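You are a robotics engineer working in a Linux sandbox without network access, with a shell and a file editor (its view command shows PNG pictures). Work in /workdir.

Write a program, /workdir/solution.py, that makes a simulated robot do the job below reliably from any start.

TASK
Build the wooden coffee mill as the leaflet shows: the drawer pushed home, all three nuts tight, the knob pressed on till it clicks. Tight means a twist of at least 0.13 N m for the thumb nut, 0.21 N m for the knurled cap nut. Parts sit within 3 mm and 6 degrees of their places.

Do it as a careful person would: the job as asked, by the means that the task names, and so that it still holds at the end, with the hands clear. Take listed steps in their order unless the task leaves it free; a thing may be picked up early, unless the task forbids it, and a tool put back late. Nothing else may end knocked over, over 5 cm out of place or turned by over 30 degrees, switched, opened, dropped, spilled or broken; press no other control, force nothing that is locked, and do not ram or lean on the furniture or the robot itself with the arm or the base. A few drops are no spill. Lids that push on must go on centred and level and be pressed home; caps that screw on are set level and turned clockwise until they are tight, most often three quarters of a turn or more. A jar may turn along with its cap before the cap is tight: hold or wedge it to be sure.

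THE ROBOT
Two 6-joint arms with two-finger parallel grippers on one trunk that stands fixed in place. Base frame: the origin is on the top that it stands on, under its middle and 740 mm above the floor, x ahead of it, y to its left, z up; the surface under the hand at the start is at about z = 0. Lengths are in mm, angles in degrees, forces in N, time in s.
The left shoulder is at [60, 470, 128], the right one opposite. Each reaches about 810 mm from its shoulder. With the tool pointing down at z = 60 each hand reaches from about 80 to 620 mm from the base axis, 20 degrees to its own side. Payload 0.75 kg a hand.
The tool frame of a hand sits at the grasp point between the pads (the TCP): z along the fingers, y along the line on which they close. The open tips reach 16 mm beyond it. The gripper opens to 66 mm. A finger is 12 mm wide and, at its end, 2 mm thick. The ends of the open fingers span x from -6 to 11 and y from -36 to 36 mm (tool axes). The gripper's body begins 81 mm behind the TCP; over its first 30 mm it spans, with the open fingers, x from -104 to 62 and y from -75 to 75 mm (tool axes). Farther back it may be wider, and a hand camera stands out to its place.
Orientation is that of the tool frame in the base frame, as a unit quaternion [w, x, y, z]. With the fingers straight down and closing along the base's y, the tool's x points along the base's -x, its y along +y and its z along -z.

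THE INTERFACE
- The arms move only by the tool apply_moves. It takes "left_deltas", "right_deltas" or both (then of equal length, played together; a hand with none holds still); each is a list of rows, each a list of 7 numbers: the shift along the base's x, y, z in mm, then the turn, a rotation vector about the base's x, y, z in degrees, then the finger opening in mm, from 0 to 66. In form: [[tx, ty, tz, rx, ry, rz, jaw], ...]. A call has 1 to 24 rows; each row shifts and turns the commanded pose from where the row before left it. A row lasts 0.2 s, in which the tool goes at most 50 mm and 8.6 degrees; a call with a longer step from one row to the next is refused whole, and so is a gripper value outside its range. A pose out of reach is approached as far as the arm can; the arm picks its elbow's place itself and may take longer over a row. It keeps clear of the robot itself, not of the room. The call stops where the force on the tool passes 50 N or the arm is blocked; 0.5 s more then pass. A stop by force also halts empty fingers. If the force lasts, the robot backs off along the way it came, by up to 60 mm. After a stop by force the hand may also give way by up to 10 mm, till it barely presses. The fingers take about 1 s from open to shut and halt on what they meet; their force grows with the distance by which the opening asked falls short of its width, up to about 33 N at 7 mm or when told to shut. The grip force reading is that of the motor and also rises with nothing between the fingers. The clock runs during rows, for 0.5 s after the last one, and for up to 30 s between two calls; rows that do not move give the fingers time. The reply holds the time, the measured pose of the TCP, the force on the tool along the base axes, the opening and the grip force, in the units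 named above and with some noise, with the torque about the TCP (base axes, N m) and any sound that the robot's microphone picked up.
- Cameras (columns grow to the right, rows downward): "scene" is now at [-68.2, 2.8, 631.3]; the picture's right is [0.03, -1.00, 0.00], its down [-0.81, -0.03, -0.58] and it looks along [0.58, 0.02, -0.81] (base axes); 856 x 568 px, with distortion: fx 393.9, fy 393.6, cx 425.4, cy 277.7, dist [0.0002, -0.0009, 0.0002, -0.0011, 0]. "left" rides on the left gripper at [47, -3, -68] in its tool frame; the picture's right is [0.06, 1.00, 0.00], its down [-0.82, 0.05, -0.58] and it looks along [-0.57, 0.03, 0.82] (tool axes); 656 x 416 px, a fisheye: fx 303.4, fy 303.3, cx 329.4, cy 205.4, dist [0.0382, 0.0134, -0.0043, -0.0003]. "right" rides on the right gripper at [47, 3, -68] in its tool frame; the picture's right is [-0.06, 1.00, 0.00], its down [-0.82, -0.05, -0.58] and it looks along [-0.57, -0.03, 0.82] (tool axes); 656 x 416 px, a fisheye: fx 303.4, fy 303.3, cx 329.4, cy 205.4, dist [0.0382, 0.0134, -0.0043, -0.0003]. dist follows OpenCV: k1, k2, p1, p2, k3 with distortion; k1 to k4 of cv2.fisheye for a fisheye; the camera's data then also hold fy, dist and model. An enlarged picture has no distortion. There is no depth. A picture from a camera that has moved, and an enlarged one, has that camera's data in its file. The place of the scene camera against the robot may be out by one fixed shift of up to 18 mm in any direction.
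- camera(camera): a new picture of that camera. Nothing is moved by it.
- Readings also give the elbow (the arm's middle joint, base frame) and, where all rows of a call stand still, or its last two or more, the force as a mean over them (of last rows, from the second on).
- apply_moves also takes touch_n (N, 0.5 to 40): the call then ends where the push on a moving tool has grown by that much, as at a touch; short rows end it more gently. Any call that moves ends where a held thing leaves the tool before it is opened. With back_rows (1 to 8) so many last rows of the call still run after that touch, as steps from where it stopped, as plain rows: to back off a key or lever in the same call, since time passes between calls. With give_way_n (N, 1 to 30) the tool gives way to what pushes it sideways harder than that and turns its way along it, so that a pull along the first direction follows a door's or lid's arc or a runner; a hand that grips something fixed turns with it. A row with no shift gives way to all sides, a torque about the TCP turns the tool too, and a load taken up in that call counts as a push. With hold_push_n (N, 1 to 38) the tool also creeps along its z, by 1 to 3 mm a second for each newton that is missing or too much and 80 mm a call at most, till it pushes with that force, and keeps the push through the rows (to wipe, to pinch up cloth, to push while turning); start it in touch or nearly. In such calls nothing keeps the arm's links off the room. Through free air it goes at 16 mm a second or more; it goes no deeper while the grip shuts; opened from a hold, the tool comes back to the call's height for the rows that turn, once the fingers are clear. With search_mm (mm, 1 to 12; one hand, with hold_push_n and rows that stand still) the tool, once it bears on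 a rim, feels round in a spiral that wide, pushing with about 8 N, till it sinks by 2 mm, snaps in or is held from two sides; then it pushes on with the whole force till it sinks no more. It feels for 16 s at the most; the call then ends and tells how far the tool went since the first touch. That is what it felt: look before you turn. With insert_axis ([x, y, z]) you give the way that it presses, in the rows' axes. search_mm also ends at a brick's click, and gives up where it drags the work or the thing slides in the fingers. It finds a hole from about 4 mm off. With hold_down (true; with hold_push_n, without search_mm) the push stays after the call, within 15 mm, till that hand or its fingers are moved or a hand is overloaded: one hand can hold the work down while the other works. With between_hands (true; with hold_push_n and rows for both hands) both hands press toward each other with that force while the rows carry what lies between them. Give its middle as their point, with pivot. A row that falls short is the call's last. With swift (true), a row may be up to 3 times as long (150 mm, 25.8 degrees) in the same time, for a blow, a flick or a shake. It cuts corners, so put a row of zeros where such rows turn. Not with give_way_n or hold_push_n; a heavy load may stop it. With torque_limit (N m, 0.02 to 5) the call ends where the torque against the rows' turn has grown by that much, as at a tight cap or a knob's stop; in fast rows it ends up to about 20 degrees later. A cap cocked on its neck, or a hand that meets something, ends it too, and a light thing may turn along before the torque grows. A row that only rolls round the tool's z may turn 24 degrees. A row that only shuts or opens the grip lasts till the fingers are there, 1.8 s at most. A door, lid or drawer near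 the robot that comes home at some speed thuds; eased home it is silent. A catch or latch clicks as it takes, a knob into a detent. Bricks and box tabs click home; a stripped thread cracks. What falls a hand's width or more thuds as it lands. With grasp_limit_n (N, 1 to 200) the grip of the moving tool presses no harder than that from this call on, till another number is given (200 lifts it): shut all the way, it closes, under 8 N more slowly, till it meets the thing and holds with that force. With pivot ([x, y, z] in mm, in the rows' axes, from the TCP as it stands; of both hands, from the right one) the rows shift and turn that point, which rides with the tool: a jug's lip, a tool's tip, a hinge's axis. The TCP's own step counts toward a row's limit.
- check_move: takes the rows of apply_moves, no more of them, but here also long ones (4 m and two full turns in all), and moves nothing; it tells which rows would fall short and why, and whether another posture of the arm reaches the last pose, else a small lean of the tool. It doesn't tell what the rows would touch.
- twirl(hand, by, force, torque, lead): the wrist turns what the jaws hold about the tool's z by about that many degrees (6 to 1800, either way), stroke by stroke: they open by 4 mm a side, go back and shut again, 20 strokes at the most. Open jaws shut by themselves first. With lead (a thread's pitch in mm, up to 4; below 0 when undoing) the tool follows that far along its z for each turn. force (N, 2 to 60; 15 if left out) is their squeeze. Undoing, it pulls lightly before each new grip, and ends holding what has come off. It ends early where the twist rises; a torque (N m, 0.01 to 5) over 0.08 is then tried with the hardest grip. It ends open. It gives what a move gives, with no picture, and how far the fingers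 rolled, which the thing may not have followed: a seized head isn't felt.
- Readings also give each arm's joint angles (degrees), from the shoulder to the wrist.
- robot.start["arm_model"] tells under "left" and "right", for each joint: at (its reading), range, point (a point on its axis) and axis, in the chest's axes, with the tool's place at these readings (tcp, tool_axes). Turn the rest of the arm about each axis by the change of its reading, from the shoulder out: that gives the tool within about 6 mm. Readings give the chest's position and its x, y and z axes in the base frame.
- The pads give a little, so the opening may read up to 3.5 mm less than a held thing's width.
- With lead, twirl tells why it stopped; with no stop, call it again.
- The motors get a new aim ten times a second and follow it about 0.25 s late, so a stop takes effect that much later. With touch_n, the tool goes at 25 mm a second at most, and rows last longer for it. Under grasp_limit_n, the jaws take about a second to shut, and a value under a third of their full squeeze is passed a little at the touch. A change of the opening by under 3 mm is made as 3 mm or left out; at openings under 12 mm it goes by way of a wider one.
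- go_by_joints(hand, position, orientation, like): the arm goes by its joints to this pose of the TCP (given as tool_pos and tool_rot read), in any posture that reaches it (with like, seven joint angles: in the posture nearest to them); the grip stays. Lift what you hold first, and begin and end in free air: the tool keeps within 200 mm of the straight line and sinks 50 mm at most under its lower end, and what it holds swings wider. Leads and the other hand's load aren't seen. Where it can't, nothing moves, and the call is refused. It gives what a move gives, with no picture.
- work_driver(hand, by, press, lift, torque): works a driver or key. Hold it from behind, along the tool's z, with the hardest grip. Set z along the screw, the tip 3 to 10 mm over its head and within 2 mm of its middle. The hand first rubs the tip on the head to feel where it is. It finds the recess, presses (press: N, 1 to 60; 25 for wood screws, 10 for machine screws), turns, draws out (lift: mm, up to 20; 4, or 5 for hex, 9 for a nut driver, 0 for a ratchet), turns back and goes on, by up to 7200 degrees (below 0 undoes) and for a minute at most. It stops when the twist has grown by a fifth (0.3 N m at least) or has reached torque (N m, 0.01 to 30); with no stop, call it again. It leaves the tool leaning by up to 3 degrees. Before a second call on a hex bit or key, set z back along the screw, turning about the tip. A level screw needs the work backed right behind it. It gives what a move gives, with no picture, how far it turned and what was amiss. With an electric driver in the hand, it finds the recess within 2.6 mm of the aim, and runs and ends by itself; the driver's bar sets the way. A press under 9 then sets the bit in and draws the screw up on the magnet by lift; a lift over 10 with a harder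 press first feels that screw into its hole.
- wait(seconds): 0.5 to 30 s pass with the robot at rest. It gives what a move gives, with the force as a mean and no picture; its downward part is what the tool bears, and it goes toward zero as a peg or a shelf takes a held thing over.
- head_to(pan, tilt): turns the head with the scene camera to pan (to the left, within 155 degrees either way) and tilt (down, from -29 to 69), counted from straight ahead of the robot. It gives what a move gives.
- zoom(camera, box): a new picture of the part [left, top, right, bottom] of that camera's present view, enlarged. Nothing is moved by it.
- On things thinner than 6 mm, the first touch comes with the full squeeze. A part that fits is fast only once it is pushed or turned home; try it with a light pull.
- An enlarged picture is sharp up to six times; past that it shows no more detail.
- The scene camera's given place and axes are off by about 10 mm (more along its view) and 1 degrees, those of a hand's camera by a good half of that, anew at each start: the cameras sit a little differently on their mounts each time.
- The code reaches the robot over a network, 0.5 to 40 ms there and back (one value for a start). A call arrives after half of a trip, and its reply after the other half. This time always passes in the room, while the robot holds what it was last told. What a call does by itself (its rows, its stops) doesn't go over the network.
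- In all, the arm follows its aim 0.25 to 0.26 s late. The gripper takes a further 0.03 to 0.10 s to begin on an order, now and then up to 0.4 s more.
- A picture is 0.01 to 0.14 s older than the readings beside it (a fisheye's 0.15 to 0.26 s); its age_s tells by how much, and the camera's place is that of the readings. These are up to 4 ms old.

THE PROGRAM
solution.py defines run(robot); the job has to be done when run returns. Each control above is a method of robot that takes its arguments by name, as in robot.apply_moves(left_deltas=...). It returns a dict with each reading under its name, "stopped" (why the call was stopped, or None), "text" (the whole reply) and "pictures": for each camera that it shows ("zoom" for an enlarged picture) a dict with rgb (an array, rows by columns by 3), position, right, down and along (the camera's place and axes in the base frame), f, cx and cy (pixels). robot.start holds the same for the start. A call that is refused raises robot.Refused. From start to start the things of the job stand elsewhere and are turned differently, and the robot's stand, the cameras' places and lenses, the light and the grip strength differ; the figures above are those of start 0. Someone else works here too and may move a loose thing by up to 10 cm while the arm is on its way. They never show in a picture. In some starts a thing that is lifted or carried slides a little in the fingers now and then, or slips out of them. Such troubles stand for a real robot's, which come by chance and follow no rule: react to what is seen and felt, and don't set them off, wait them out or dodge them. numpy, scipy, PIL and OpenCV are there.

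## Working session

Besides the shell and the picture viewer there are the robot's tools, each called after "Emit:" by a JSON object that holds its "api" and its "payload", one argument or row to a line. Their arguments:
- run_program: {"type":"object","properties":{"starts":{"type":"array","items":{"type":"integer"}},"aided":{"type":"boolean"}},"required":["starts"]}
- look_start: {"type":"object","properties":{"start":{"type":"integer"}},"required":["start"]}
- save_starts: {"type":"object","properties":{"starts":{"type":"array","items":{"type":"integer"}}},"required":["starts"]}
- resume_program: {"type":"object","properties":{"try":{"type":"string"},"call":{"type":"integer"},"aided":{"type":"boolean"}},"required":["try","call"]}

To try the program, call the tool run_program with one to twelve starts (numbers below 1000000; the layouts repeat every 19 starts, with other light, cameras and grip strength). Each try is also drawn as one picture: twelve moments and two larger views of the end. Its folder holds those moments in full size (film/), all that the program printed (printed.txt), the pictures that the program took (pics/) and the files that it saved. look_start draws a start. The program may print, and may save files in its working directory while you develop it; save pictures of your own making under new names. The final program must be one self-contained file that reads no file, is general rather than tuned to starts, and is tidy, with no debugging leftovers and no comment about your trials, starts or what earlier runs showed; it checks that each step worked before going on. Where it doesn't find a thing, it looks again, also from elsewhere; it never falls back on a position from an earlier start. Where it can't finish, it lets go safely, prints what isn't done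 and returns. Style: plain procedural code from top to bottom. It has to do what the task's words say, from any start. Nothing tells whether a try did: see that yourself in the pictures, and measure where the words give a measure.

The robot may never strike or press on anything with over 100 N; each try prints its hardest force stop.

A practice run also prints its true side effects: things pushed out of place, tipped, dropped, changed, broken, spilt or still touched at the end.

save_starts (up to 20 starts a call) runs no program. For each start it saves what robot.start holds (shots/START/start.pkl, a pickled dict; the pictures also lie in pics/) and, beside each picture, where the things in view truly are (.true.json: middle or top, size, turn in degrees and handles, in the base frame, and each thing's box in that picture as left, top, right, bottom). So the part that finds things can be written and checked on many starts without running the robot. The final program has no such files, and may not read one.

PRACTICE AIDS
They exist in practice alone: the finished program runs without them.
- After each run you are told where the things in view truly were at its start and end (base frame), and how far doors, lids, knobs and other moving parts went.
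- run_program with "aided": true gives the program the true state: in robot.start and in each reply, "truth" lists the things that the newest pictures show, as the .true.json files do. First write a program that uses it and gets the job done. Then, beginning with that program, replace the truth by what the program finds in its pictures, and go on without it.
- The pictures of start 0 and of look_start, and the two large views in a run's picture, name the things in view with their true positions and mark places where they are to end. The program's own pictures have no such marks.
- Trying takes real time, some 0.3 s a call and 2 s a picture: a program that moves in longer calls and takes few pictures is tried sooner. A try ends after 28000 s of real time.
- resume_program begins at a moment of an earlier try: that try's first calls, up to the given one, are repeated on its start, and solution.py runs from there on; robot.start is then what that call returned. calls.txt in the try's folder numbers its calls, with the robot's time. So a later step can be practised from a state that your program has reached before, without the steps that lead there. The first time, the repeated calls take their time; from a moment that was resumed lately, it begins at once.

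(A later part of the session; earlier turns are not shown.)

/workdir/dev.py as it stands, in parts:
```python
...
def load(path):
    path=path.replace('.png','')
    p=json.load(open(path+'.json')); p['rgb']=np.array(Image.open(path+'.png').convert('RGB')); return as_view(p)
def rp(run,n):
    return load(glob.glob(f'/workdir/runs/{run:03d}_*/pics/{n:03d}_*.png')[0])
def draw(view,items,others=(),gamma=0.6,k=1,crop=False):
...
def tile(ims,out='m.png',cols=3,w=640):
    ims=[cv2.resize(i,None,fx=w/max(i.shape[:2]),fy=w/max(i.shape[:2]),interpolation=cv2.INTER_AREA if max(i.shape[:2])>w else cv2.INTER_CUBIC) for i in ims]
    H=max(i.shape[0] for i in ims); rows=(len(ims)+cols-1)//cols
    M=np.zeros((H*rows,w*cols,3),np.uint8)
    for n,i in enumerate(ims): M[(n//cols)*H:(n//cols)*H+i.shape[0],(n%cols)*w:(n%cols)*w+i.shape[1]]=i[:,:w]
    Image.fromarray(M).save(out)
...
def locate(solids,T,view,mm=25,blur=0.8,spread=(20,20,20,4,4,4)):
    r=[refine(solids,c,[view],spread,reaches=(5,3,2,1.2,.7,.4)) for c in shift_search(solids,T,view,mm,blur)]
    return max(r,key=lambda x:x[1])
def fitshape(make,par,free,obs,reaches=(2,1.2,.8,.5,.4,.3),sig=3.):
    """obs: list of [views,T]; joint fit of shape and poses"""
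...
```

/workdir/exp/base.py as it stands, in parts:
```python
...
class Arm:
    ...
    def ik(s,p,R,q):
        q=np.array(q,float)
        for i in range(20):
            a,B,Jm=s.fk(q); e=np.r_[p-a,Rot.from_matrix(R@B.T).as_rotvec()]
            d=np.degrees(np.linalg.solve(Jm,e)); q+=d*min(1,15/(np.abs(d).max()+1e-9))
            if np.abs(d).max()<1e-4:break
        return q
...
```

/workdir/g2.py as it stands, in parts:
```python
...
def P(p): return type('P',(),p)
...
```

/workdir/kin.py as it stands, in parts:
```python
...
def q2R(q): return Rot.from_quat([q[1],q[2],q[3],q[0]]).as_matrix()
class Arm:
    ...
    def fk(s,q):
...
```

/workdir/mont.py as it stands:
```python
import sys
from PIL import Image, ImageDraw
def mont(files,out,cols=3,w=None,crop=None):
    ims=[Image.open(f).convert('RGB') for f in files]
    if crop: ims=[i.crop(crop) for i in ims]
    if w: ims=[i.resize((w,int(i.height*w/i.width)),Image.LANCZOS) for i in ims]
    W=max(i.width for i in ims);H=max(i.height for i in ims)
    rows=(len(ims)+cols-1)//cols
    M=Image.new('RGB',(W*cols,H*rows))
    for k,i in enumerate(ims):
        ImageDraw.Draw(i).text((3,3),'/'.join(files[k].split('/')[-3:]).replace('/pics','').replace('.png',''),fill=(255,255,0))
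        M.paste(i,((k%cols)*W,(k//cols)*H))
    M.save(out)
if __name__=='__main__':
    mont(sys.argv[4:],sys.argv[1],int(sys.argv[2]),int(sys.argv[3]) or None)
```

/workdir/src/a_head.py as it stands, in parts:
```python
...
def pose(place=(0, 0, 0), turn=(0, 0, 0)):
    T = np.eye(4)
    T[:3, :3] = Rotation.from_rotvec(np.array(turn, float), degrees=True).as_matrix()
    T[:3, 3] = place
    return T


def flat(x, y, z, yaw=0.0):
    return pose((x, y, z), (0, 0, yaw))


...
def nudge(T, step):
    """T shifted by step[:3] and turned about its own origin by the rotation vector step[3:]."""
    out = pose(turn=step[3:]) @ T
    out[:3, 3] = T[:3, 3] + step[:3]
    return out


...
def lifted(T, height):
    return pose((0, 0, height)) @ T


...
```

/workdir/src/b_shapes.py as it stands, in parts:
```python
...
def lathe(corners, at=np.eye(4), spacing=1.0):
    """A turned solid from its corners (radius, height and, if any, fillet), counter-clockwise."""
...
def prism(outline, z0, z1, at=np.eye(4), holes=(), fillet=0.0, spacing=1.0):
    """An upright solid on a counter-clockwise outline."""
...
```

Emit:
{"api": "run_program", "payload": {
  "starts": [1],
  "aided": true
}}

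```text
start 1: the program ran to its end; ended at 453 s after 367 calls; force stops 0; side effects: none; picture: runs/005_start1/film.png
truly, at the start (base frame, mm): mill case middle [301.0, -37.0, 73.0], turned -100.0 degrees; burr shaft middle [83.0, 108.0, 50.0], turned -167.0 degrees; ring burr middle [338.0, 248.0, 4.0], turned 170.0 degrees; mill hopper middle [478.0, 229.0, 20.0], turned -78.0 degrees; bearing bridge middle [165.0, -2.0, 0.0], turned 139.0 degrees; nylon collar middle [317.0, 94.0, 1.0], turned -74.0 degrees; notched wheel middle [156.0, -95.0, -1.0], turned 166.0 degrees; mill crank middle [259.0, -141.0, 7.0], turned -177.0 degrees; mill drawer middle [349.0, -273.0, 15.0], turned 1.0 degrees; thumb nut middle [574.0, 317.0, 1.0], turned -109.0 degrees; thumb nut middle [140.0, 198.0, 1.0], turned -82.0 degrees; knurled cap nut middle [134.0, -271.0, 4.0], turned 64.0 degrees; crank knob middle [212.0, -409.0, 9.0], turned 32.0 degrees; leaflet middle [544.0, -204.0, 127.0], turned -95.0 degrees; shaft block middle [423.0, 77.0, 3.0], turned -100.0 degrees
truly, at the end (base frame, mm): mill case middle [301.0, -37.0, 73.0], turned -100.0 degrees; burr shaft middle [83.0, 108.0, 50.0], turned -167.0 degrees; ring burr middle [338.0, 248.0, 4.0], turned 170.0 degrees; mill hopper middle [478.0, 229.0, 20.0], turned -78.0 degrees; bearing bridge middle [165.0, -2.0, 0.0], turned 139.0 degrees; nylon collar middle [317.0, 94.0, 1.0], turned -74.0 degrees; notched wheel middle [156.0, -95.0, -1.0], turned 166.0 degrees; mill crank middle [259.0, -141.0, 7.0], turned -177.0 degrees; mill drawer middle [349.0, -273.0, 15.0], turned 1.0 degrees; thumb nut middle [574.0, 317.0, 1.0], turned -109.0 degrees; thumb nut middle [140.0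, 198.0, 1.0], turned -82.0 degrees; knurled cap nut middle [134.0, -271.0, 4.0], turned 64.0 degrees; crank knob middle [212.0, -409.0, 9.0], turned 32.0 degrees; shaft block middle [423.0, 77.0, 3.0], turned -100.0 degrees; leaflet middle [544.0, -204.0, 127.0], turned -95.0 degrees
 an f, cx and cy of its own (656, 656, 3)
259 zoom left [301. -37.  73.] [179, 160, 435, 416] 2.05 times; it has an f, cx and cy of its own (656, 656, 3)
264 zoom left [301. -37.  73.] [245, 204, 478, 416] 2.26 times; it has an f, cx and cy of its own (656, 656, 3)
269 zoom left [301. -37.  73.] [218, 277, 436, 416] 2.47 times; it has an f, cx and cy of its own (656, 656, 3)
274 zoom left [301. -37.  73.] [179, 250, 470, 416] 1.78 times; it has an f, cx and cy of its own (656, 656, 3)
279 zoom left [301. -37.  73.] [183, 367, 505, 416] 1.57 times; it has an f, cx and cy of its own (656, 656, 3)
284 zoom left [301. -37.  73.] [140, 208, 476, 416] 1.48 times; it has an f, cx and cy of its own (656, 656, 3)
289 zoom left [301. -37.  73.] [170, 253, 455, 416] 1.82 times; it has an f, cx and cy of its own (656, 656, 3)
467 is not a number from 0 to 416
298 zoom left [301. -37.  73.] [194, 145, 459, 410] 2.00 times; it has an f, cx and cy of its own (656, 656, 3)
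303 zoom left [301. -37.  73.] [135, 213, 404, 416] 1.86 times; it has an f, cx and cy of its own (656, 656, 3)
308 zoom left [301. -37.  73.] [159, 0, 508, 349] 1.44 times; it has an f, cx and cy of its own (656, 656, 3)
313 zoom left [301. -37.  73.] [225, 382, 478, 416] 2.08 times; it has an f, cx and cy of its own (656, 656, 3)
318 zoom left [301. -37.  73.] [260, 247, 460, 416] 2.68 times; it has an f, cx and cy of its own (656, 656, 3)
323 zoom left [301. -37.  73.] [136, 292, 409, 416] 1.83 times; it has an f, cx and cy of its own (656, 656, 3)
328 zoom left [301. -37.  73.] [94, 302, 426, 416] 1.41 times; it has an f, cx and cy of its own (656, 656, 3)
455 is not a number from 0 to 416
337 zoom left [301. -37.  73.] [174, 207, 398, 416] 2.34 times; it has an f, cx and cy of its own (656, 656, 3)
342 zoom left [301. -37.  73.] [137, 386, 381, 416] 2.04 times; it has an f, cx and cy of its own (656, 656, 3)
347 zoom left [301. -37.  73.] [172, 1, 512, 341] 1.49 times; it has an f, cx and cy of its own (656, 656, 3)
look [134.0, -271.0, 4.0] [ 106.28 -319.01   16.04]
354 zoom right [134.0, -271.0, 4.0] [277, 232, 397, 352] 4.92 times; it has an f, cx and cy of its own (656, 656, 3)
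look [134.0, -271.0, 4.0] [ 134.   -279.     31.26]
359 zoom right [134.0, -271.0, 4.0] [267, 93, 399, 225] 4.70 times; it has an f, cx and cy of its own (656, 656, 3)
look [245, -27, 35] [135.19 -78.2   68.85]
364 zoom right [245, -27, 35] [208, 230, 461, 416] 2.09 times; it has an f, cx and cy of its own (656, 656, 3)
```

```bash
cd /workdir; grep -E "^[a-z]|scene|finger" runs/005_start1/printed.txt | tr '\n' ';' | cut -c1-1300; echo; ls runs/005_start1/pics/*zoom.png | tr '\n' ' ' | sed 's/runs.005_start1.pics.//g;s/_zoom.png//g'; F=($(ls runs/005_start1/pics/*zoom.png)); python3 mont.py m.png 4 480 ${F[0]} ${F[@]:13:4} ${F[@]: -3}
```

```text
mill case;4 scene zoom [301.0, -37.0, 73.0];burr shaft;5 scene zoom [83.0, 108.0, 50.0];ring burr;6 scene zoom [338.0, 248.0, 4.0];mill hopper;7 scene zoom [478.0, 229.0, 20.0];bearing bridge;8 scene zoom [165.0, -2.0, 0.0];nylon collar;9 scene zoom [317.0, 94.0, 1.0];notched wheel;10 scene zoom [156.0, -95.0, -1.0];mill crank;11 scene zoom [259.0, -141.0, 7.0];mill drawer;12 scene zoom [349.0, -273.0, 15.0];thumb nut;13 scene zoom [574.0, 317.0, 1.0];thumb nut;14 scene zoom [140.0, 198.0, 1.0];knurled cap nut;15 scene zoom [134.0, -271.0, 4.0];crank knob;16 scene zoom [212.0, -409.0, 9.0];18 finger right 65.9;20 finger right 44.2;22 finger right 22.1;24 finger right 8.0;185 finger left 65.9;187 finger left 44.2;189 finger left 22.1;191 finger left 8.0;look [134.0, -271.0, 4.0] [ 106.28 -319.01   16.04];look [134.0, -271.0, 4.0] [ 134.   -279.     31.26];look [245, -27, 35] [135.19 -78.2   68.85];

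005 006 007 008 009 010 011 012 013 014 015 016 017 019 021 024 026 031 034 036 038 041 043 045 048 050 052 055 057 059 065 071 077 083 089 095 101 113 119 125 131 137 143 149 154 160 165 171 177 183 189 194 200 206 211 216 218 220 222 227 229 231 233 235 237 240 242 244 246 248 250 252 258 263 268 274 279 285 290 295 301 306 311 317 322 327 337 342 348 353 358 364 369 378 384 389 396 402 407 
```

View /workdir/m.png

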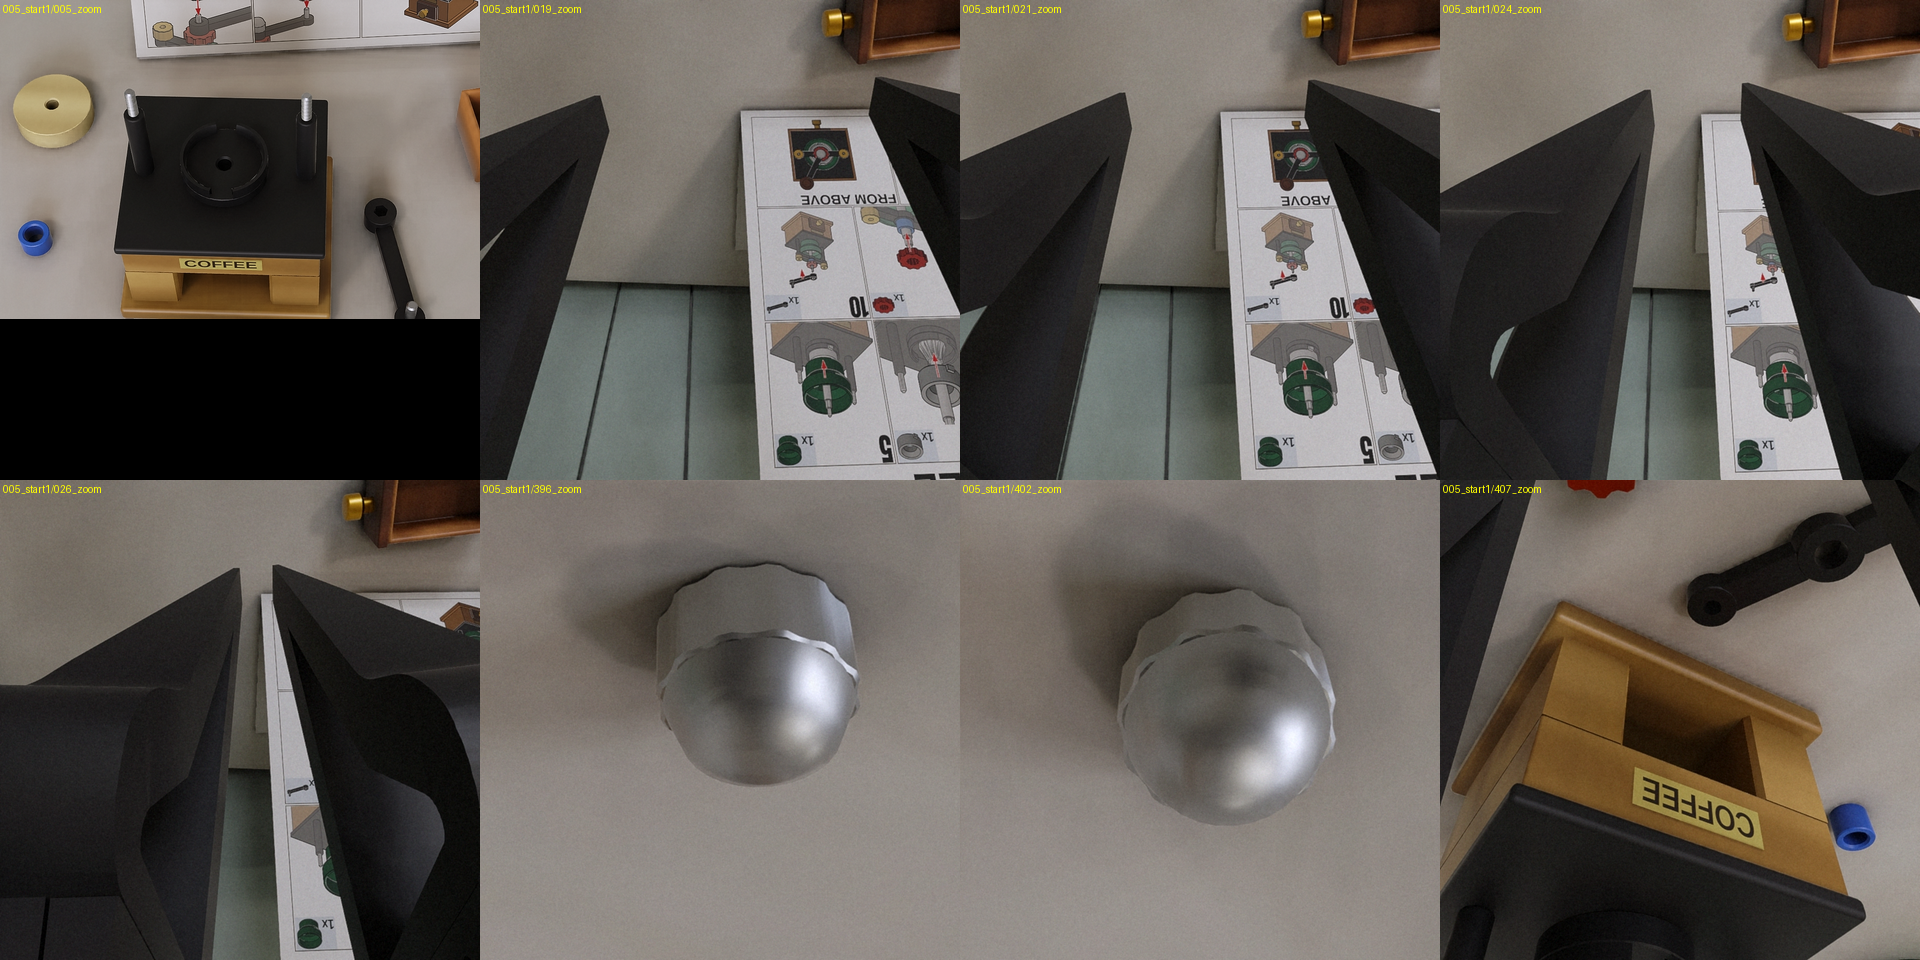

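```bash
cd /workdir; cat >> dev.py <<'E'
def logof(run): return pickle.load(open(glob.glob(f'/workdir/runs/{run:03d}_*/log.pkl')[0],'rb'))
def zooms(run): return sorted(glob.glob(f'/workdir/runs/{run:03d}_*/pics/*_zoom.png'),key=lambda s:int(s.split('/')[-1].split('_')[0]))
E
cat > g3.py <<'E'
from dev import *
from g2 import P
def case(p):
    g=P(p)
    body=[(-60,-56),(-g.ow-g.oc,-56),(-g.ow,-56+g.od),(-g.ow,40),(g.ow,40),(g.ow,-56+g.od),(g.ow+g.oc,-56),(60,-56),(60,56),(-60,56)]
    s=[box(-68,68,-64,64,0,12,spacing=2,fillet=g.bf),prism(body,12,g.oh,spacing=2),box(-60,60,-56,56,g.oh,74,spacing=2),box(-63,63,-59,59,74,80,spacing=2,fillet=g.tf),
       box(-g.lw,g.lw,-56.3,-56,g.l0,g.l1,spacing=2),
       lathe([(4.3,80),(26.9,80),(26.9,96),(24.8,96),(23.3,94),(23.3,88),(5.5,88),(4.3,86.8)],spacing=1.5)]
    for x in (-50,50): s.append(lathe([(0,80),(5.9,80),(5.9,136,1),(2.9,136),(2.9,154.5),(2,156),(0,156)],flat(x,0,0)))
    return s
par=dict(bf=3,tf=2.5,ow=26,oc=2,od=5,oh=50,lw=25,l0=56,l1=69)
if __name__=='__main__':
    T0=flat(301,-37,-5,-100)
    obs=[]
    for v in (rp(5,5),rp(5,407)):
        T,sc,_=locate(case(par),T0,v,30,1.5); print(gap(T0,T),sc); obs.append([[v],T])
    par=fitshape(case,par,list(par),obs,reaches=(4,3,2,1.5,1.2,.8,.6,.4))
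    tile([draw(o[0][-1],[(case(par),o[1])],crop=True,k=2,gamma=.55) for o in obs],cols=2,w=700)
    C=case(par)
    L=logof(5); Zs=zooms(5); k=0; out=[]; last=None
    for n,name,kw,r,t in L:
        if 'left_tool_pos' in r and name!='zoom': last=r
        if name=='zoom':
            f=Zs[k];k+=1
            if kw['camera']=='scene' or kw['box']==[180,100,480,400]: continue
            v=load(f); h=kw['camera']
            try: T,sc,info=locate(C,T0,v,36,2,spread=(30,30,30,5,5,5))
            except Exception as e: continue
            out.append(dict(h=h,f=f,n=n,T=T,sc=sc,info=info,at=v['at'],r=last))
    pickle.dump(out,open('kin5.pkl','wb'))
    for o in out: print(o['h'][0],o['n'],np.array(o['r'][o['h']+'_joint angles']).round().astype(int)[[0,1,3,4,5,6]],gap(T0,o['T']).round(1),round(o['sc'],2))
E
time python3 g3.py | sed 's/  */ /g'
```

```text
[ 3.82 9.58 -17.8 -0.13 0.99 0.14] 0.3748008636052655
[-0.71 8.96 -0.47 -0.48 -0.78 1.45] 0.2602319707218051
bf=3.52(0.38) tf=2.46(0.22) ow=28.75(0.11) oc=1.97(0.18) od=3.11(0.28) oh=49.89(0.13) lw=24.99(0.14) l0=55.88(0.17) l1=67.82(0.14)
r 28 [61 20 63 0 97 -1] [-2. 0.8 -2.6 -0.4 -0.4 1.2] 0.33
r 30 [ 61 20 63 0 97 -40] [-3.5 -1.7 -2.8 -0.3 -0.5 1.2] 0.33
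r 32 [ 61 20 63 0 97 -80] [-2.9 -4.5 -2.7 0. -0.2 1.1] 0.31
r 34 [ 61 20 63 1 97 -120] [-1. -7. -2.8 -0.1 0. 1.2] 0.32
r 36 [ 61 20 63 -1 97 -80] [-3.1 -5.2 -2.6 -0.2 -0.3 1.2] 0.3
r 38 [ 61 20 63 -1 97 -40] [-3.4 -1.9 -2.9 -0.3 -0.6 1.1] 0.32
r 40 [61 20 63 -1 97 0] [-2.1 0.8 -2.6 -0.4 -0.3 1.2] 0.32
r 42 [61 20 63 -1 97 40] [ 1. 1.5 -2.8 -0.8 -0.5 1.1] 0.3
r 44 [61 20 63 -1 97 80] [ 5.9 0.4 -3.5 -1. -1.3 0.6] 0.23
r 46 [ 62 20 63 -1 97 120] [ 5.2 -2.5 -2.8 -0.8 0.2 1.2] 0.31
r 48 [60 20 63 1 97 80] [ 5.9 0.6 -3.4 -0.8 -1.3 0.7] 0.23
r 50 [60 20 62 1 98 40] [ 1.2 1.6 -2.6 -0.7 -0.5 1.1] 0.32
r 52 [60 20 63 1 97 0] [-1.8 0.9 -2.7 -0.5 -0.5 1.2] 0.33
r 57 [ 21 -12 135 0 57 -79] [-16.6 -1.3 -4.2 -0.4 -0.1 1.4] 0.28
r 62 [56 0 91 0 90 -4] [-5.1 1.1 -3.4 -0.7 -0.5 1.2] 0.3
r 67 [ 42 19 66 0 97 -87] [-7.8 -6.8 -3.2 -0.3 -0.2 1.2] 0.28
r 72 [66 3 87 0 91 23] [-1.9 3.3 -2.5 -0.6 -0.4 1.3] 0.28
r 77 [ 43 16 70 0 95 -68] [-7.8 -5.5 -3.5 -0.4 -0.3 1.2] 0.29
r 82 [ 44 8 113 -18 70 -50] [-13.4 -5. -7.4 -3. 0.5 1.6] 0.25
r 87 [ 80 -9 100 0 89 47] [-1.1 6.7 -1.6 -0.7 -0.6 1.1] 0.3
r 96 [ 40 -3 125 0 58 -57] [-12.7 -0.6 -3.6 -0.3 -0.2 1.5] 0.29
r 101 [ 30 -1 92 0 90 -80] [-12.6 -5.2 -3.3 -0.4 -0.3 1.3] 0.29
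r 106 [ 63 29 50 0 103 60] [ 3.5 1.3 -2.3 -0.9 -0.2 1.1] 0.29
r 111 [ 26 5 114 0 60 -74] [-14.3 -3.6 -5. -0.4 -0. 1.4] 0.28
r 116 [ 46 9 115 -28 72 -51] [-12.6 -9.9 -1.5 -0.7 0.5 1.4] 0.31
r 121 [ 29 -12 135 0 57 -57] [-15.4 0.4 -4.5 -0.4 -0.1 1.5] 0.3
r 126 [ 72 -2 112 8 99 15] [-9.1 7.8 -2.2 -0.1 0.1 1.4] 0.32
r 131 [ 54 -10 126 0 63 -7] [-9. 3.6 -3.8 -0.6 -0.5 1.4] 0.28
r 136 [ 48 -14 118 0 74 -32] [-10. 1.3 -4. -0.5 -0.5 1.2] 0.28
r 141 [ 58 -1 125 -5 76 -12] [-9.8 2.7 -7.8 -3.3 0.1 0.3] 0.29
r 146 [ 30 12 88 0 79 -85] [-11.7 -6.5 -3.7 -0.3 -0.1 1.3] 0.29
r 151 [ 53 16 74 -30 97 -78] [-8.7 -8.8 -3.5 -0.6 0.2 0.9] 0.27
r 156 [ 49 10 113 -17 82 -29] [-13.1 -1.1 -6.9 -2.6 0.8 1.2] 0.35
r 161 [ 50 38 33 1 110 -101] [-3.9 -8.4 -2.4 -0.1 -0.1 1. ] 0.3
r 166 [ 70 7 100 21 94 43] [-3.7 10. -1.5 0. -0.2 1.5] 0.28
r 171 [ 36 17 92 0 71 -91] [-10.3 -7.1 -3.3 -0.3 -0.1 1.4] 0.28
r 176 [ 38 18 90 1 71 -92] [-9.4 -7. -3.2 -0.3 -0.1 1.4] 0.28
r 181 [ 50 25 57 -19 106 -69] [-8.3 -6.9 -3.1 -0.4 0. 1. ] 0.31
l 195 [ 64 30 47 0 103 0] [10. 1.9 1.8 0.3 -1.5 -1.4] 0.43
l 197 [ 64 30 48 -1 103 40] [ 9.4 1.9 -1.7 -0. -2.4 -1.5] 0.28
l 199 [ 65 30 48 -1 103 80] [ 4.5 -2. 1.4 -2.7 -1.9 -1.5] 0.25
l 201 [ 65 30 47 -1 104 120] [ 1.1 -1.8 2.3 0.1 -2. -1.4] 0.45
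l 203 [ 64 30 48 1 103 80] [ 3. 1.4 2.4 0.1 -1.8 -1.4] 0.4
l 205 [ 64 30 48 1 103 40] [ 6.4 2.8 1.6 -0.1 -1.6 -1.4] 0.37
l 207 [ 64 30 48 1 103 0] [ 9.7 2.1 1.2 0.1 -1.4 -1.4] 0.44
l 209 [ 64 30 47 1 104 -40] [12.6 -1.9 1.2 0.2 -1.7 -1.3] 0.41
l 211 [ 64 30 48 1 103 -80] [11.8 -5.7 1.2 0.4 -1.9 -1.4] 0.37
l 213 [ 64 30 48 1 102 -120] [ 7.8 -8.7 0.7 0.2 -1.8 -1.6] 0.45
l 215 [ 65 30 48 -1 103 -80] [11.3 -5.4 1.6 0.4 -1.6 -1.4] 0.35
l 217 [ 65 30 48 -1 103 -40] [11.8 -1.8 2.1 0.4 -1.5 -1.4] 0.38
l 219 [ 65 30 48 -1 102 0] [ 9.7 1.2 2.1 0. -1.4 -1.5] 0.45
l 224 [ 64 -14 130 0 64 -9] [-1.7 -3.4 4.3 0.2 -1.5 -2.7] 0.48
l 229 [ 66 -23 128 0 76 -3] [ 1.6 -2.2 5.1 0.2 -1.7 -2.2] 0.46
l 234 [ 46 22 78 -24 97 -54] [ 3.4 5.4 -4. 2.6 -1.6 -1.8] 0.47
l 239 [72 21 61 0 98 29] [ 8.5 -0.2 5. -0.3 -1.7 -1.7] 0.37
l 244 [ 38 12 98 0 69 -67] [ 0.4 4.8 -6.1 1.3 -1.3 -2.6] 0.41
l 249 [ 48 -3 125 0 58 -43] [-3. -0.1 -0.9 0.7 -1.4 -2.8] 0.49
l 254 [ 51 41 27 0 112 -81] [11.1 -0.6 -2.7 0.9 -1.8 -1. ] 0.45
l 259 [77 -2 93 0 90 33] [ 6.9 -2.7 7.5 -0.3 -1.7 -1.8] 0.41
l 264 [ 37 3 87 0 91 -75] [ 6.4 5.2 -7.1 1.3 -1.6 -1.7] 0.41
l 269 [ 35 -17 122 0 74 -54] [-0.6 5.3 -5.8 1.3 -1.4 -2.3] 0.42
l 274 [ 46 6 108 0 67 -50] [ 0.8 2. -3. 0.9 -1.5 -2.6] 0.43
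l 279 [65 16 98 -4 95 -6] [ 0.6 1.1 6.9 -0. -1.5 -2. ] 0.46
l 284 [ 53 9 103 1 68 -32] [ 2.1 1.1 -0.6 0.6 -1.5 -2.6] 0.4
l 289 [ 54 -3 118 0 65 -23] [-0.4 0.8 0.3 0.6 -1.5 -2.6] 0.45
l 298 [71 -2 92 0 90 14] [ 8.1 -0.9 5.7 -0. -1.7 -1.9] 0.42
l 303 [ 49 -4 108 1 75 -26] [ 2.5 3.9 -1.8 0.9 -1.5 -2.3] 0.4
l 308 [ 64 28 50 0 102 -14] [10.8 1. 1.5 0.3 -1.5 -1.4] 0.41
l 313 [ 62 0 109 -8 100 -16] [ 0.8 2.7 7.2 0.1 -1.4 -1.9] 0.44
l 318 [ 23 -3 93 0 90 -89] [ 2.6 8.6 -11.7 1.7 -1. -2. ] 0.41
l 323 [ 36 18 96 0 66 -68] [-1.3 5.3 -6.2 1.2 -1.2 -2.7] 0.45
l 328 [60 15 97 -1 88 -3] [ 0.9 0.1 2.2 0.2 -1.3 -2.4] 0.48
l 337 [ 34 3 86 0 91 -62] [ 5.9 7.7 -7.8 1.3 -1.4 -1.7] 0.41
l 342 [ 40 7 109 -14 78 -43] [-2.9 4.7 -6.4 3. -1.4 -2.5] 0.47
l 347 [ 66 26 52 0 101 -5] [10.6 0.5 2.4 -0. -1.4 -1.5] 0.4
r 364 [76 18 97 8 72 48] [-0.9 9. -0.7 -0.5 -0.6 1.4] 0.32/workdir/dev.py:29: RuntimeWarning: Mean of empty slice.
  sc=pixels_per_mm(view,carry(T,P.mean(0))); st=max(1,len(P)//250); px,nm=edge_pixels(view,T,P[::st],Tn[::st])
numpy/_core/_methods.py:136: RuntimeWarning: invalid value encountered in divide
  ret = um.true_divide(

real	0m42.655s
user	0m43.736s
sys	0m0.593s
```

View /workdir/m.png

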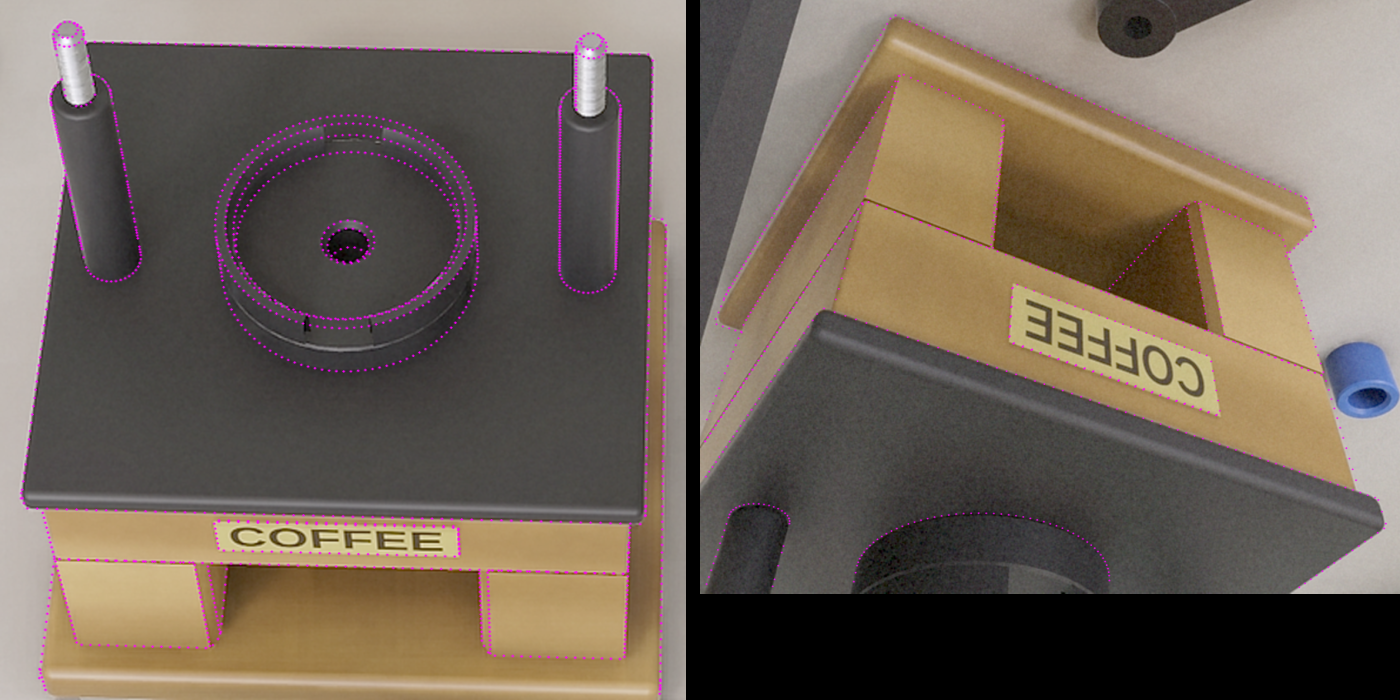

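```bash
cd /workdir; cat > k1.py <<'E'
from dev import *
from kin import Arm,q2R,J
from scipy.optimize import least_squares
st=pickle.load(open('shots/1/start.pkl','rb'))
D=pickle.load(open('kin5.pkl','rb')); T0=flat(301,-37,-5,-100)
def TT(p,R):
    T=np.eye(4);T[:3,:3]=R;T[:3,3]=p;return T
for h in ('right','left'):
    a=Arm(st,h); d=[o for o in D if o['h']==h and o['n'] not in(44,48,82,141,156,197,199,234,342)]
    print(h,'axes',a.ax.round(3).tolist())
    for o in d:
        r=o['r']; o['tool']=TT(r[h+'_tool_pos'],q2R(r[h+'_tool_rot'])); o['q']=np.array(r[h+'_joint angles'])[J]
        o['mount']=inv(o['tool'])@o['at']; o['fk']=TT(*a.fk(o['q'])[:2])
    M=np.array([gap(d[0]['mount'],o['mount']) for o in d]); print('mount',d[0]['mount'],M.std(0))
    M=np.array([gap(o['fk'],o['tool']) for o in d]); print('fk vs read',M.mean(0),M.std(0))
    def feats(o):
        q=o['q']; p,R,Jm=a.fk(q)
        # gravity lever arms of tool about each joint
        return Jm[2]/500
    def model(x,o,use):
        dq=x[:6].copy()
        if 'g' in use: dq+=x[18:24]*feats(o)
        if 's' in use: dq+=x[24:30]*(o['q']-[50,10,90,0,80,0])/60
        T=TT(*a.fk(o['q']+dq)[:2])@inv(o['fk'])@o['at']@pose(x[6:9],x[9:12])
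        return T
    def res(x,use):
        out=[]
        C=nudge(T0,x[12:18])
        for o in d:
            cam=model(x,o,use); seen=cam@inv(o['at'])@o['T']
            g=gap(lifted(C,80),seen@pose((0,0,80)))
            out.append(g/[.3,.3,.3,.1,.1,.1])
        pr=[x[:6]/3,x[6:9]/5,x[9:12]/.6,x[12:18]/([.4,.4,.4,.01,.01,.3] if 'b' not in use else [10,10,10,2,2,2]),x[18:30]/2]
        return np.r_[np.ravel(out),np.concatenate(pr)]
    for use in ('','g','gs','gb','gsb'):
        s=least_squares(res,np.zeros(30),args=(use,),loss='soft_l1'); r=s.fun[:6*len(d)].reshape(-1,6)*[.3,.3,.3,.1,.1,.1]
        print(use,'rms',r.std(0),'\n dq',s.x[:6],'mount',s.x[6:12],'case',s.x[12:18],'\n g',s.x[18:24],'s',s.x[24:30])
E
python3 k1.py
```

```text
right axes [[0.0, 0.0, 1.0], [-0.788, 0.616, 0.0], [-0.788, 0.616, 0.0], [0.61, 0.78, 0.138], [-0.788, 0.616, 0.001], [-0.012, -0.014, -1.0]]
mount [[ -0.06  -0.82  -0.57  47.09]
 [  1.    -0.05  -0.03   3.88]
 [  0.    -0.58   0.82 -68.99]
 [  0.     0.     0.     1.  ]] [0.17 0.18 0.16 0.04 0.03 0.05]
fk vs read [ 0.09 -0.06  0.01 -0.01  0.01 -0.02] [0.21 0.19 0.21 0.04 0.05 0.06]
 rms [0.2  0.88 0.55 0.08 0.1  0.06] 
 dq [-0.   -0.03 -0.    0.45 -0.37  1.46] mount [-5.73  0.61 -2.13  0.19  0.2   0.24] case [ 0.14  0.63 -0.18  0.    0.   -0.33] 
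 g [0. 0. 0. 0. 0. 0.] s [0. 0. 0. 0. 0. 0.]
g rms [0.2  0.89 0.5  0.08 0.1  0.06] 
 dq [ 0.01  0.02  0.05  0.44 -0.36  1.45] mount [-5.73  0.71 -2.34  0.18  0.19  0.25] case [ 0.15  0.72  0.04  0.    0.   -0.32] 
 g [-0.    0.04  0.16  0.15  0.22  0.  ] s [0. 0. 0. 0. 0. 0.]
gs rms [0.2  0.86 0.48 0.07 0.09 0.06] 
 dq [-0.03  0.29 -0.02  0.43 -0.44  1.44] mount [-5.78  0.63 -2.18  0.17  0.2   0.27] case [-0.03  0.04 -0.16  0.    0.   -0.34] 
 g [-0.    0.56 -0.34  0.27  0.1  -0.  ] s [ 0.15  0.42  0.04 -0.05  0.13  0.03]
gb rms [0.19 0.89 0.49 0.08 0.09 0.06] 
 dq [ 0.19  0.15  0.05  0.46 -0.36  1.41] mount [-5.81  0.67 -2.2   0.19  0.21  0.27] case [-1.28  1.62 -0.81 -0.04  0.1  -0.12] 
 g [0.   0.07 0.2  0.13 0.02 0.  ] s [0. 0. 0. 0. 0. 0.]
gsb rms [0.2  0.88 0.48 0.07 0.09 0.06] 
 dq [ 0.18  0.62 -0.13  0.44 -0.48  1.42] mount [-5.84  0.32 -1.53  0.2   0.22  0.27] case [-1.62  1.04 -2.3  -0.1   0.12 -0.12] 
 g [ 0.    0.75 -0.51  0.08 -0.21 -0.  ] s [ 0.14  0.55  0.08 -0.07  0.19  0.02]
left axes [[0.0, 0.0, -1.0], [0.786, 0.619, 0.0], [0.786, 0.619, 0.0], [-0.6, 0.762, -0.243], [0.786, 0.618, -0.001], [0.011, -0.012, 1.0]]
mount [[  0.06  -0.82  -0.57  45.85]
 [  1.     0.05   0.03  -2.47]
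 [  0.    -0.57   0.82 -67.74]
 [  0.     0.     0.     1.  ]] [0.13 0.14 0.14 0.04 0.05 0.04]
fk vs read [-0.   -0.03  0.11 -0.03 -0.   -0.02] [0.24 0.18 0.3  0.07 0.06 0.06]
 rms [0.22 0.59 0.81 0.1  0.15 0.12] 
 dq [-0.85 -0.02 -0.02  1.92  0.69  0.87] mount [-6.65  4.16 -3.18 -0.09  0.24  0.14] case [ 0.16 -0.4   6.57  0.    0.01 -0.11] 
 g [0. 0. 0. 0. 0. 0.] s [0. 0. 0. 0. 0. 0.]
g rms [0.22 0.59 0.66 0.1  0.14 0.11] 
 dq [-0.83  0.16  0.04  1.91  0.71  0.86] mount [-6.6   4.34 -3.62 -0.12  0.23  0.14] case [ 0.21 -0.68  7.02  0.    0.01 -0.14] 
 g [-0.    0.13  0.26  0.71  0.01 -0.  ] s [0. 0. 0. 0. 0. 0.]
gs rms [0.2  0.56 0.58 0.1  0.14 0.11] 
 dq [-0.85  2.85 -0.85  1.89  0.27  0.83] mount [-6.57  1.87 -0.16 -0.13  0.23  0.13] case [ 0.2  -0.57  0.61  0.    0.01 -0.14] 
 g [ 0.    3.51 -1.98 -0.   -1.11 -0.  ] s [ 0.04  1.81 -0.09 -0.12  0.19 -0.  ]
gb rms [0.26 0.56 0.45 0.1  0.12 0.12] 
 dq [-0.7   0.39  0.2   1.94  0.65  0.85] mount [-6.37  6.28 -5.79 -0.03  0.18  0.12] case [-1.   -1.38  7.15  0.24  0.27 -0.29] 
 g [-0.    0.09  0.5   0.28  0.46 -0.  ] s [0. 0. 0. 0. 0. 0.]
gsb rms [0.25 0.55 0.44 0.09 0.13 0.12] 
 dq [-0.68  1.28  0.15  1.92  0.37  0.83] mount [-6.32  5.51 -4.67 -0.03  0.17  0.11] case [-1.19 -1.36  4.02  0.28  0.29 -0.32] 
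 g [-0.    1.14  0.01  0.09 -0.59 -0.  ] s [ 0.02  0.51 -0.03  0.13  0.21 -0.01]
```

```bash
cd /workdir; cat >> k1.py <<'E'
    s=least_squares(res,np.zeros(30),args=('g',),loss='soft_l1'); x=s.x; print(h)
    for o in d:
        C=nudge(T0,x[12:18]); cam=C@inv(o['T'])@o['at']; tool=cam@inv(pose(x[6:9],x[9:12]))@inv(o['mount'])
        q=a.ik(tool[:3,3],tool[:3,:3],o['q']); q0=a.ik(o['tool'][:3,3],o['tool'][:3,:3],o['q'])
        Jm=a.fk(q0)[2]
        print(o['n'],o['q'].round().astype(int),(q-q0).round(2),'F',o['r'][h+'_ft_force'], 'tw',round((Jm[:3,0]@o['r'][h+'_ft_force'])/1000,1))
E
sed -i "s/for use in ('','g','gs','gb','gsb'):/for use in ():/" k1.py; python3 k1.py | grep '^[0-9]' | sed 's/  */ /g' | cut -c1-120
```

```text
28 [61 20 63 0 97 -1] [ 0.14 0.12 -0.26 0.28 -0.2 1.62] F [-6.8, -12.3, -6.6] tw -0.0
30 [ 61 20 63 0 97 -40] [ 0.06 0.04 -0.19 0.4 -0.23 1.57] F [-5.3, -9.0, -3.7] tw 0.1
32 [ 61 20 63 0 97 -80] [ 0.15 0.22 -0.48 0.3 0.03 1.5 ] F [-1.3, -1.8, 1.6] tw 0.1
34 [ 61 20 63 1 97 -120] [ 0.13 0.08 -0.24 0.33 -0.2 1.63] F [-3.6, -5.9, -2.5] tw 0.1
36 [ 61 20 63 -1 97 -80] [ 0.02 0.09 -0.23 0.46 -0.22 1.47] F [0.5, 1.8, 0.6] tw 0.2
38 [ 61 20 63 -1 97 -40] [-0.1 0.25 -0.54 0.59 0.04 1.27] F [2.7, 3.8, 1.8] tw -0.2
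40 [61 20 63 -1 97 0] [ 0.2 0.07 -0.14 0.21 -0.29 1.66] F [0.8, 2.3, -0.1] tw 0.2
42 [61 20 63 -1 97 40] [-0.01 0.1 -0.23 0.43 -0.23 1.38] F [5.8, 11.0, 3.6] tw 0.1
46 [ 62 20 63 -1 97 120] [ 0.13 -0.09 0.1 0.29 -0.45 1.56] F [3.3, 5.4, -0.7] tw -0.1
50 [60 20 62 1 98 40] [ 0.03 0.2 -0.38 0.42 -0.12 1.41] F [-1.2, -2.4, -0.7] tw -0.1
52 [60 20 63 1 97 0] [ 0.11 0.02 -0.11 0.32 -0.29 1.54] F [-2.6, -4.5, -1.2] tw 0.0
57 [ 21 -12 135 0 57 -79] [ 0. 0.04 0. 0.51 -0.47 1.39] F [2.6, -1.0, 5.3] tw -0.5
62 [56 0 91 0 90 -4] [-0.11 -0.12 0.16 0.51 -0.55 1.27] F [-2.1, -3.4, -5.7] tw -0.0
67 [ 42 19 66 0 97 -87] [-0.09 -0.04 -0.01 0.5 -0.35 1.39] F [-0.2, -0.6, -6.5] tw -0.1
72 [66 3 87 0 91 23] [ 0.23 -0.04 0.07 0.27 -0.48 1.77] F [-0.4, 1.5, -5.5] tw 0.4
77 [ 43 16 70 0 95 -68] [-0.12 -0.02 0.03 0.57 -0.44 1.34] F [0.5, 1.1, -3.9] tw 0.2
87 [ 80 -9 100 0 89 47] [ 0.1 -0.15 0.21 0.33 -0.52 1.44] F [-1.3, -8.1, -5.7] tw -0.1
96 [ 40 -3 125 0 58 -57] [ 0.04 -0.06 0.07 0.35 -0.47 1.55] F [1.3, 0.6, 3.7] tw -0.1
101 [ 30 -1 92 0 90 -80] [-0.17 0.13 0. 0.6 -0.47 1.35] F [-2.0, -0.4, -5.7] tw 0.2
106 [ 63 29 50 0 103 60] [ 0.12 -0.12 0.15 0.32 -0.49 1.53] F [-2.6, -5.3, -5.5] tw -0.0
111 [ 26 5 114 0 60 -74] [ 0.01 -0.16 0.04 0.46 -0.37 1.46] F [1.5, 0.4, 4.4] tw -0.1
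116 [ 46 9 115 -28 72 -51] [ 0.55 0.83 -0.56 0.56 -0.5 2.13] F [1.5, 1.8, 3.6] tw 0.3
121 [ 29 -12 135 0 57 -57] [ 0.05 0.03 -0.04 0.42 -0.42 1.52] F [0.9, 0.6, 4.8] tw 0.0
126 [ 72 -2 112 8 99 15] [ 0.04 -0.07 0.18 0.47 -0.57 1.5 ] F [1.2, 1.2, 3.8] tw -0.2
131 [ 54 -10 126 0 63 -7] [-0.03 -0.01 0. 0.44 -0.42 1.37] F [0.6, 2.0, 4.6] tw 0.2
136 [ 48 -14 118 0 74 -32] [-0.2 0.04 -0.08 0.51 -0.32 1.09] F [0.4, 0.9, 5.5] tw 0.1
146 [ 30 12 88 0 79 -85] [-0.04 -0.05 0.09 0.47 -0.47 1.39] F [2.0, 1.1, 4.4] tw -0.0
151 [ 53 16 74 -30 97 -78] [-0.08 0.07 -0.19 0.44 -0.25 1.19] F [6.8, 8.6, 0.9] tw 1.0
161 [ 50 38 33 1 110 -101] [ 0.02 0.29 -0.55 0.44 -0.07 1.42] F [17.4, 20.0, 8.7] tw -0.2
166 [ 70 7 100 21 94 43] [ 0.02 0.02 0.02 0.49 -0.41 1.46] F [0.8, 0.8, 3.8] tw -0.2
171 [ 36 17 92 0 71 -91] [-0.04 -0.06 0.11 0.47 -0.51 1.44] F [2.3, 1.1, 4.7] tw -0.2
176 [ 38 18 90 1 71 -92] [-0. -0.09 0.13 0.42 -0.47 1.49] F [1.2, 0.7, 3.4] tw -0.1
181 [ 50 25 57 -19 106 -69] [-0.09 0.22 -0.42 0.49 -0.11 1.15] F [-9.7, -11.8, -7.6] tw -1.0
364 [76 18 97 8 72 48] [-0.07 0.02 0.06 0.56 -0.43 1.27] F [1.0, 1.0, 4.4] tw -0.3
195 [ 64 30 47 0 103 0] [-0.76 -0.23 0.37 1.82 0.33 0.9 ] F [-7.4, 15.2, -7.2] tw 0.1
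201 [ 65 30 47 -1 104 120] [-0.8 -0.34 0.55 1.86 0.25 0.91] F [10.2, -19.9, 7.5] tw -0.3
203 [ 64 30 48 1 103 80] [-0.78 -0.36 0.62 1.86 0.21 0.89] F [4.3, -8.1, 0.9] tw -0.2
205 [ 64 30 48 1 103 40] [-0.69 0.03 -0.16 1.74 0.75 0.96] F [0.2, 1.0, -5.2] tw -0.3
207 [ 64 30 48 1 103 0] [-0.61 0.22 -0.47 1.64 0.87 1.08] F [-2.0, 5.1, -6.1] tw -0.2
209 [ 64 30 47 1 104 -40] [-0.78 0.29 -0.6 1.89 1.1 0.87] F [0.7, -1.9, 0.3] tw 0.1
211 [ 64 30 48 1 103 -80] [-0.79 0.2 -0.44 1.88 0.98 0.88] F [4.4, -8.2, 5.3] tw -0.2
213 [ 64 30 48 1 102 -120] [-0.62 0.26 -0.69 1.55 1.17 1.15] F [5.9, -10.4, 6.3] tw -0.4
215 [ 65 30 48 -1 103 -80] [-0.65 0.05 -0.13 1.66 0.71 0.98] F [-3.8, 8.5, -5.5] tw -0.1
217 [ 65 30 48 -1 103 -40] [-0.75 -0.12 0.23 1.75 0.46 0.88] F [-5.5, 13.0, -7.7] tw -0.3
219 [ 65 30 48 -1 102 0] [-0.62 0.12 -0.25 1.6 0.84 1.09] F [-0.9, 2.6, -1.8] tw -0.2
224 [ 64 -14 130 0 64 -9] [-0.82 0.05 0.05 1.92 0.52 0.93] F [1.1, -0.8, 4.6] tw -0.2
229 [ 66 -23 128 0 76 -3] [-1.07 0.06 0.05 1.93 0.53 0.49] F [0.1, -0.1, 4.3] tw -0.0
239 [72 21 61 0 98 29] [-0.74 0.33 -0.49 1.81 0.95 1.05] F [-4.9, 13.4, -6.9] tw 0.3
244 [ 38 12 98 0 69 -67] [-0.8 -0.13 0.24 1.96 0.4 1.04] F [0.0, -0.3, 3.5] tw 0.1
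249 [ 48 -3 125 0 58 -43] [-0.81 0.11 -0.07 1.89 0.61 0.89] F [-0.2, -1.4, 4.0] tw 0.3
254 [ 51 41 27 0 112 -81] [-0.94 0.61 -1.08 2.07 1.18 0.76] F [-9.2, 10.9, -6.0] tw 0.1
259 [77 -2 93 0 90 33] [-0.75 0.01 0.05 1.87 0.59 0.93] F [1.9, -9.8, 2.8] tw 0.2
264 [ 37 3 87 0 91 -75] [-1. 0.34 -0.49 2. 0.99 0.57] F [-0.2, 0.1, -6.1] tw 0.0
269 [ 35 -17 122 0 74 -54] [-0.92 0.2 -0.14 1.99 0.62 0.68] F [1.5, -1.3, 4.7] tw 0.1
274 [ 46 6 108 0 67 -50] [-0.89 0.07 -0.14 1.97 0.81 0.77] F [1.2, -0.3, 4.7] tw -0.2
279 [65 16 98 -4 95 -6] [-1.1 0.41 -0.16 1.84 0.58 0.15] F [0.2, -1.8, 5.1] tw 0.2
284 [ 53 9 103 1 68 -32] [-0.83 0.02 -0.01 1.9 0.65 0.9 ] F [0.5, -2.1, 3.8] tw 0.3
289 [ 54 -3 118 0 65 -23] [-0.9 0.09 -0.1 1.96 0.62 0.76] F [1.3, -1.7, 3.8] tw -0.0
298 [71 -2 92 0 90 14] [-0.78 0.01 0.08 1.91 0.51 0.92] F [-3.5, 7.3, -5.0] tw 0.3
303 [ 49 -4 108 1 75 -26] [-0.85 -0.02 0.06 1.95 0.53 0.82] F [1.4, -1.7, 4.0] tw 0.0
308 [ 64 28 50 0 102 -14] [-0.77 -0.07 0.08 1.81 0.57 0.89] F [-3.4, 6.0, -7.0] tw 0.2
313 [ 62 0 109 -8 100 -16] [-1.06 0.73 -0.34 1.75 0.41 0.29] F [0.8, -0.8, 3.8] tw -0.1
318 [ 23 -3 93 0 90 -89] [-0.85 -0.31 0.28 1.91 0.58 1.02] F [-8.1, 4.8, -4.6] tw -0.4
323 [ 36 18 96 0 66 -68] [-0.72 0. -0.01 1.85 0.63 1.08] F [1.7, -1.5, 4.8] tw 0.1
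328 [60 15 97 -1 88 -3] [-0.93 -0.38 0.48 1.91 0.59 0.76] F [1.6, -1.2, 4.8] tw -0.3
337 [ 34 3 86 0 91 -62] [-0.95 0.24 -0.36 1.96 0.91 0.64] F [-8.0, 5.8, -4.4] tw -0.1
347 [ 66 26 52 0 101 -5] [-0.61 0.18 -0.32 1.63 0.88 1.12] F [-6.8, 14.2, -6.4] tw 0.1
```

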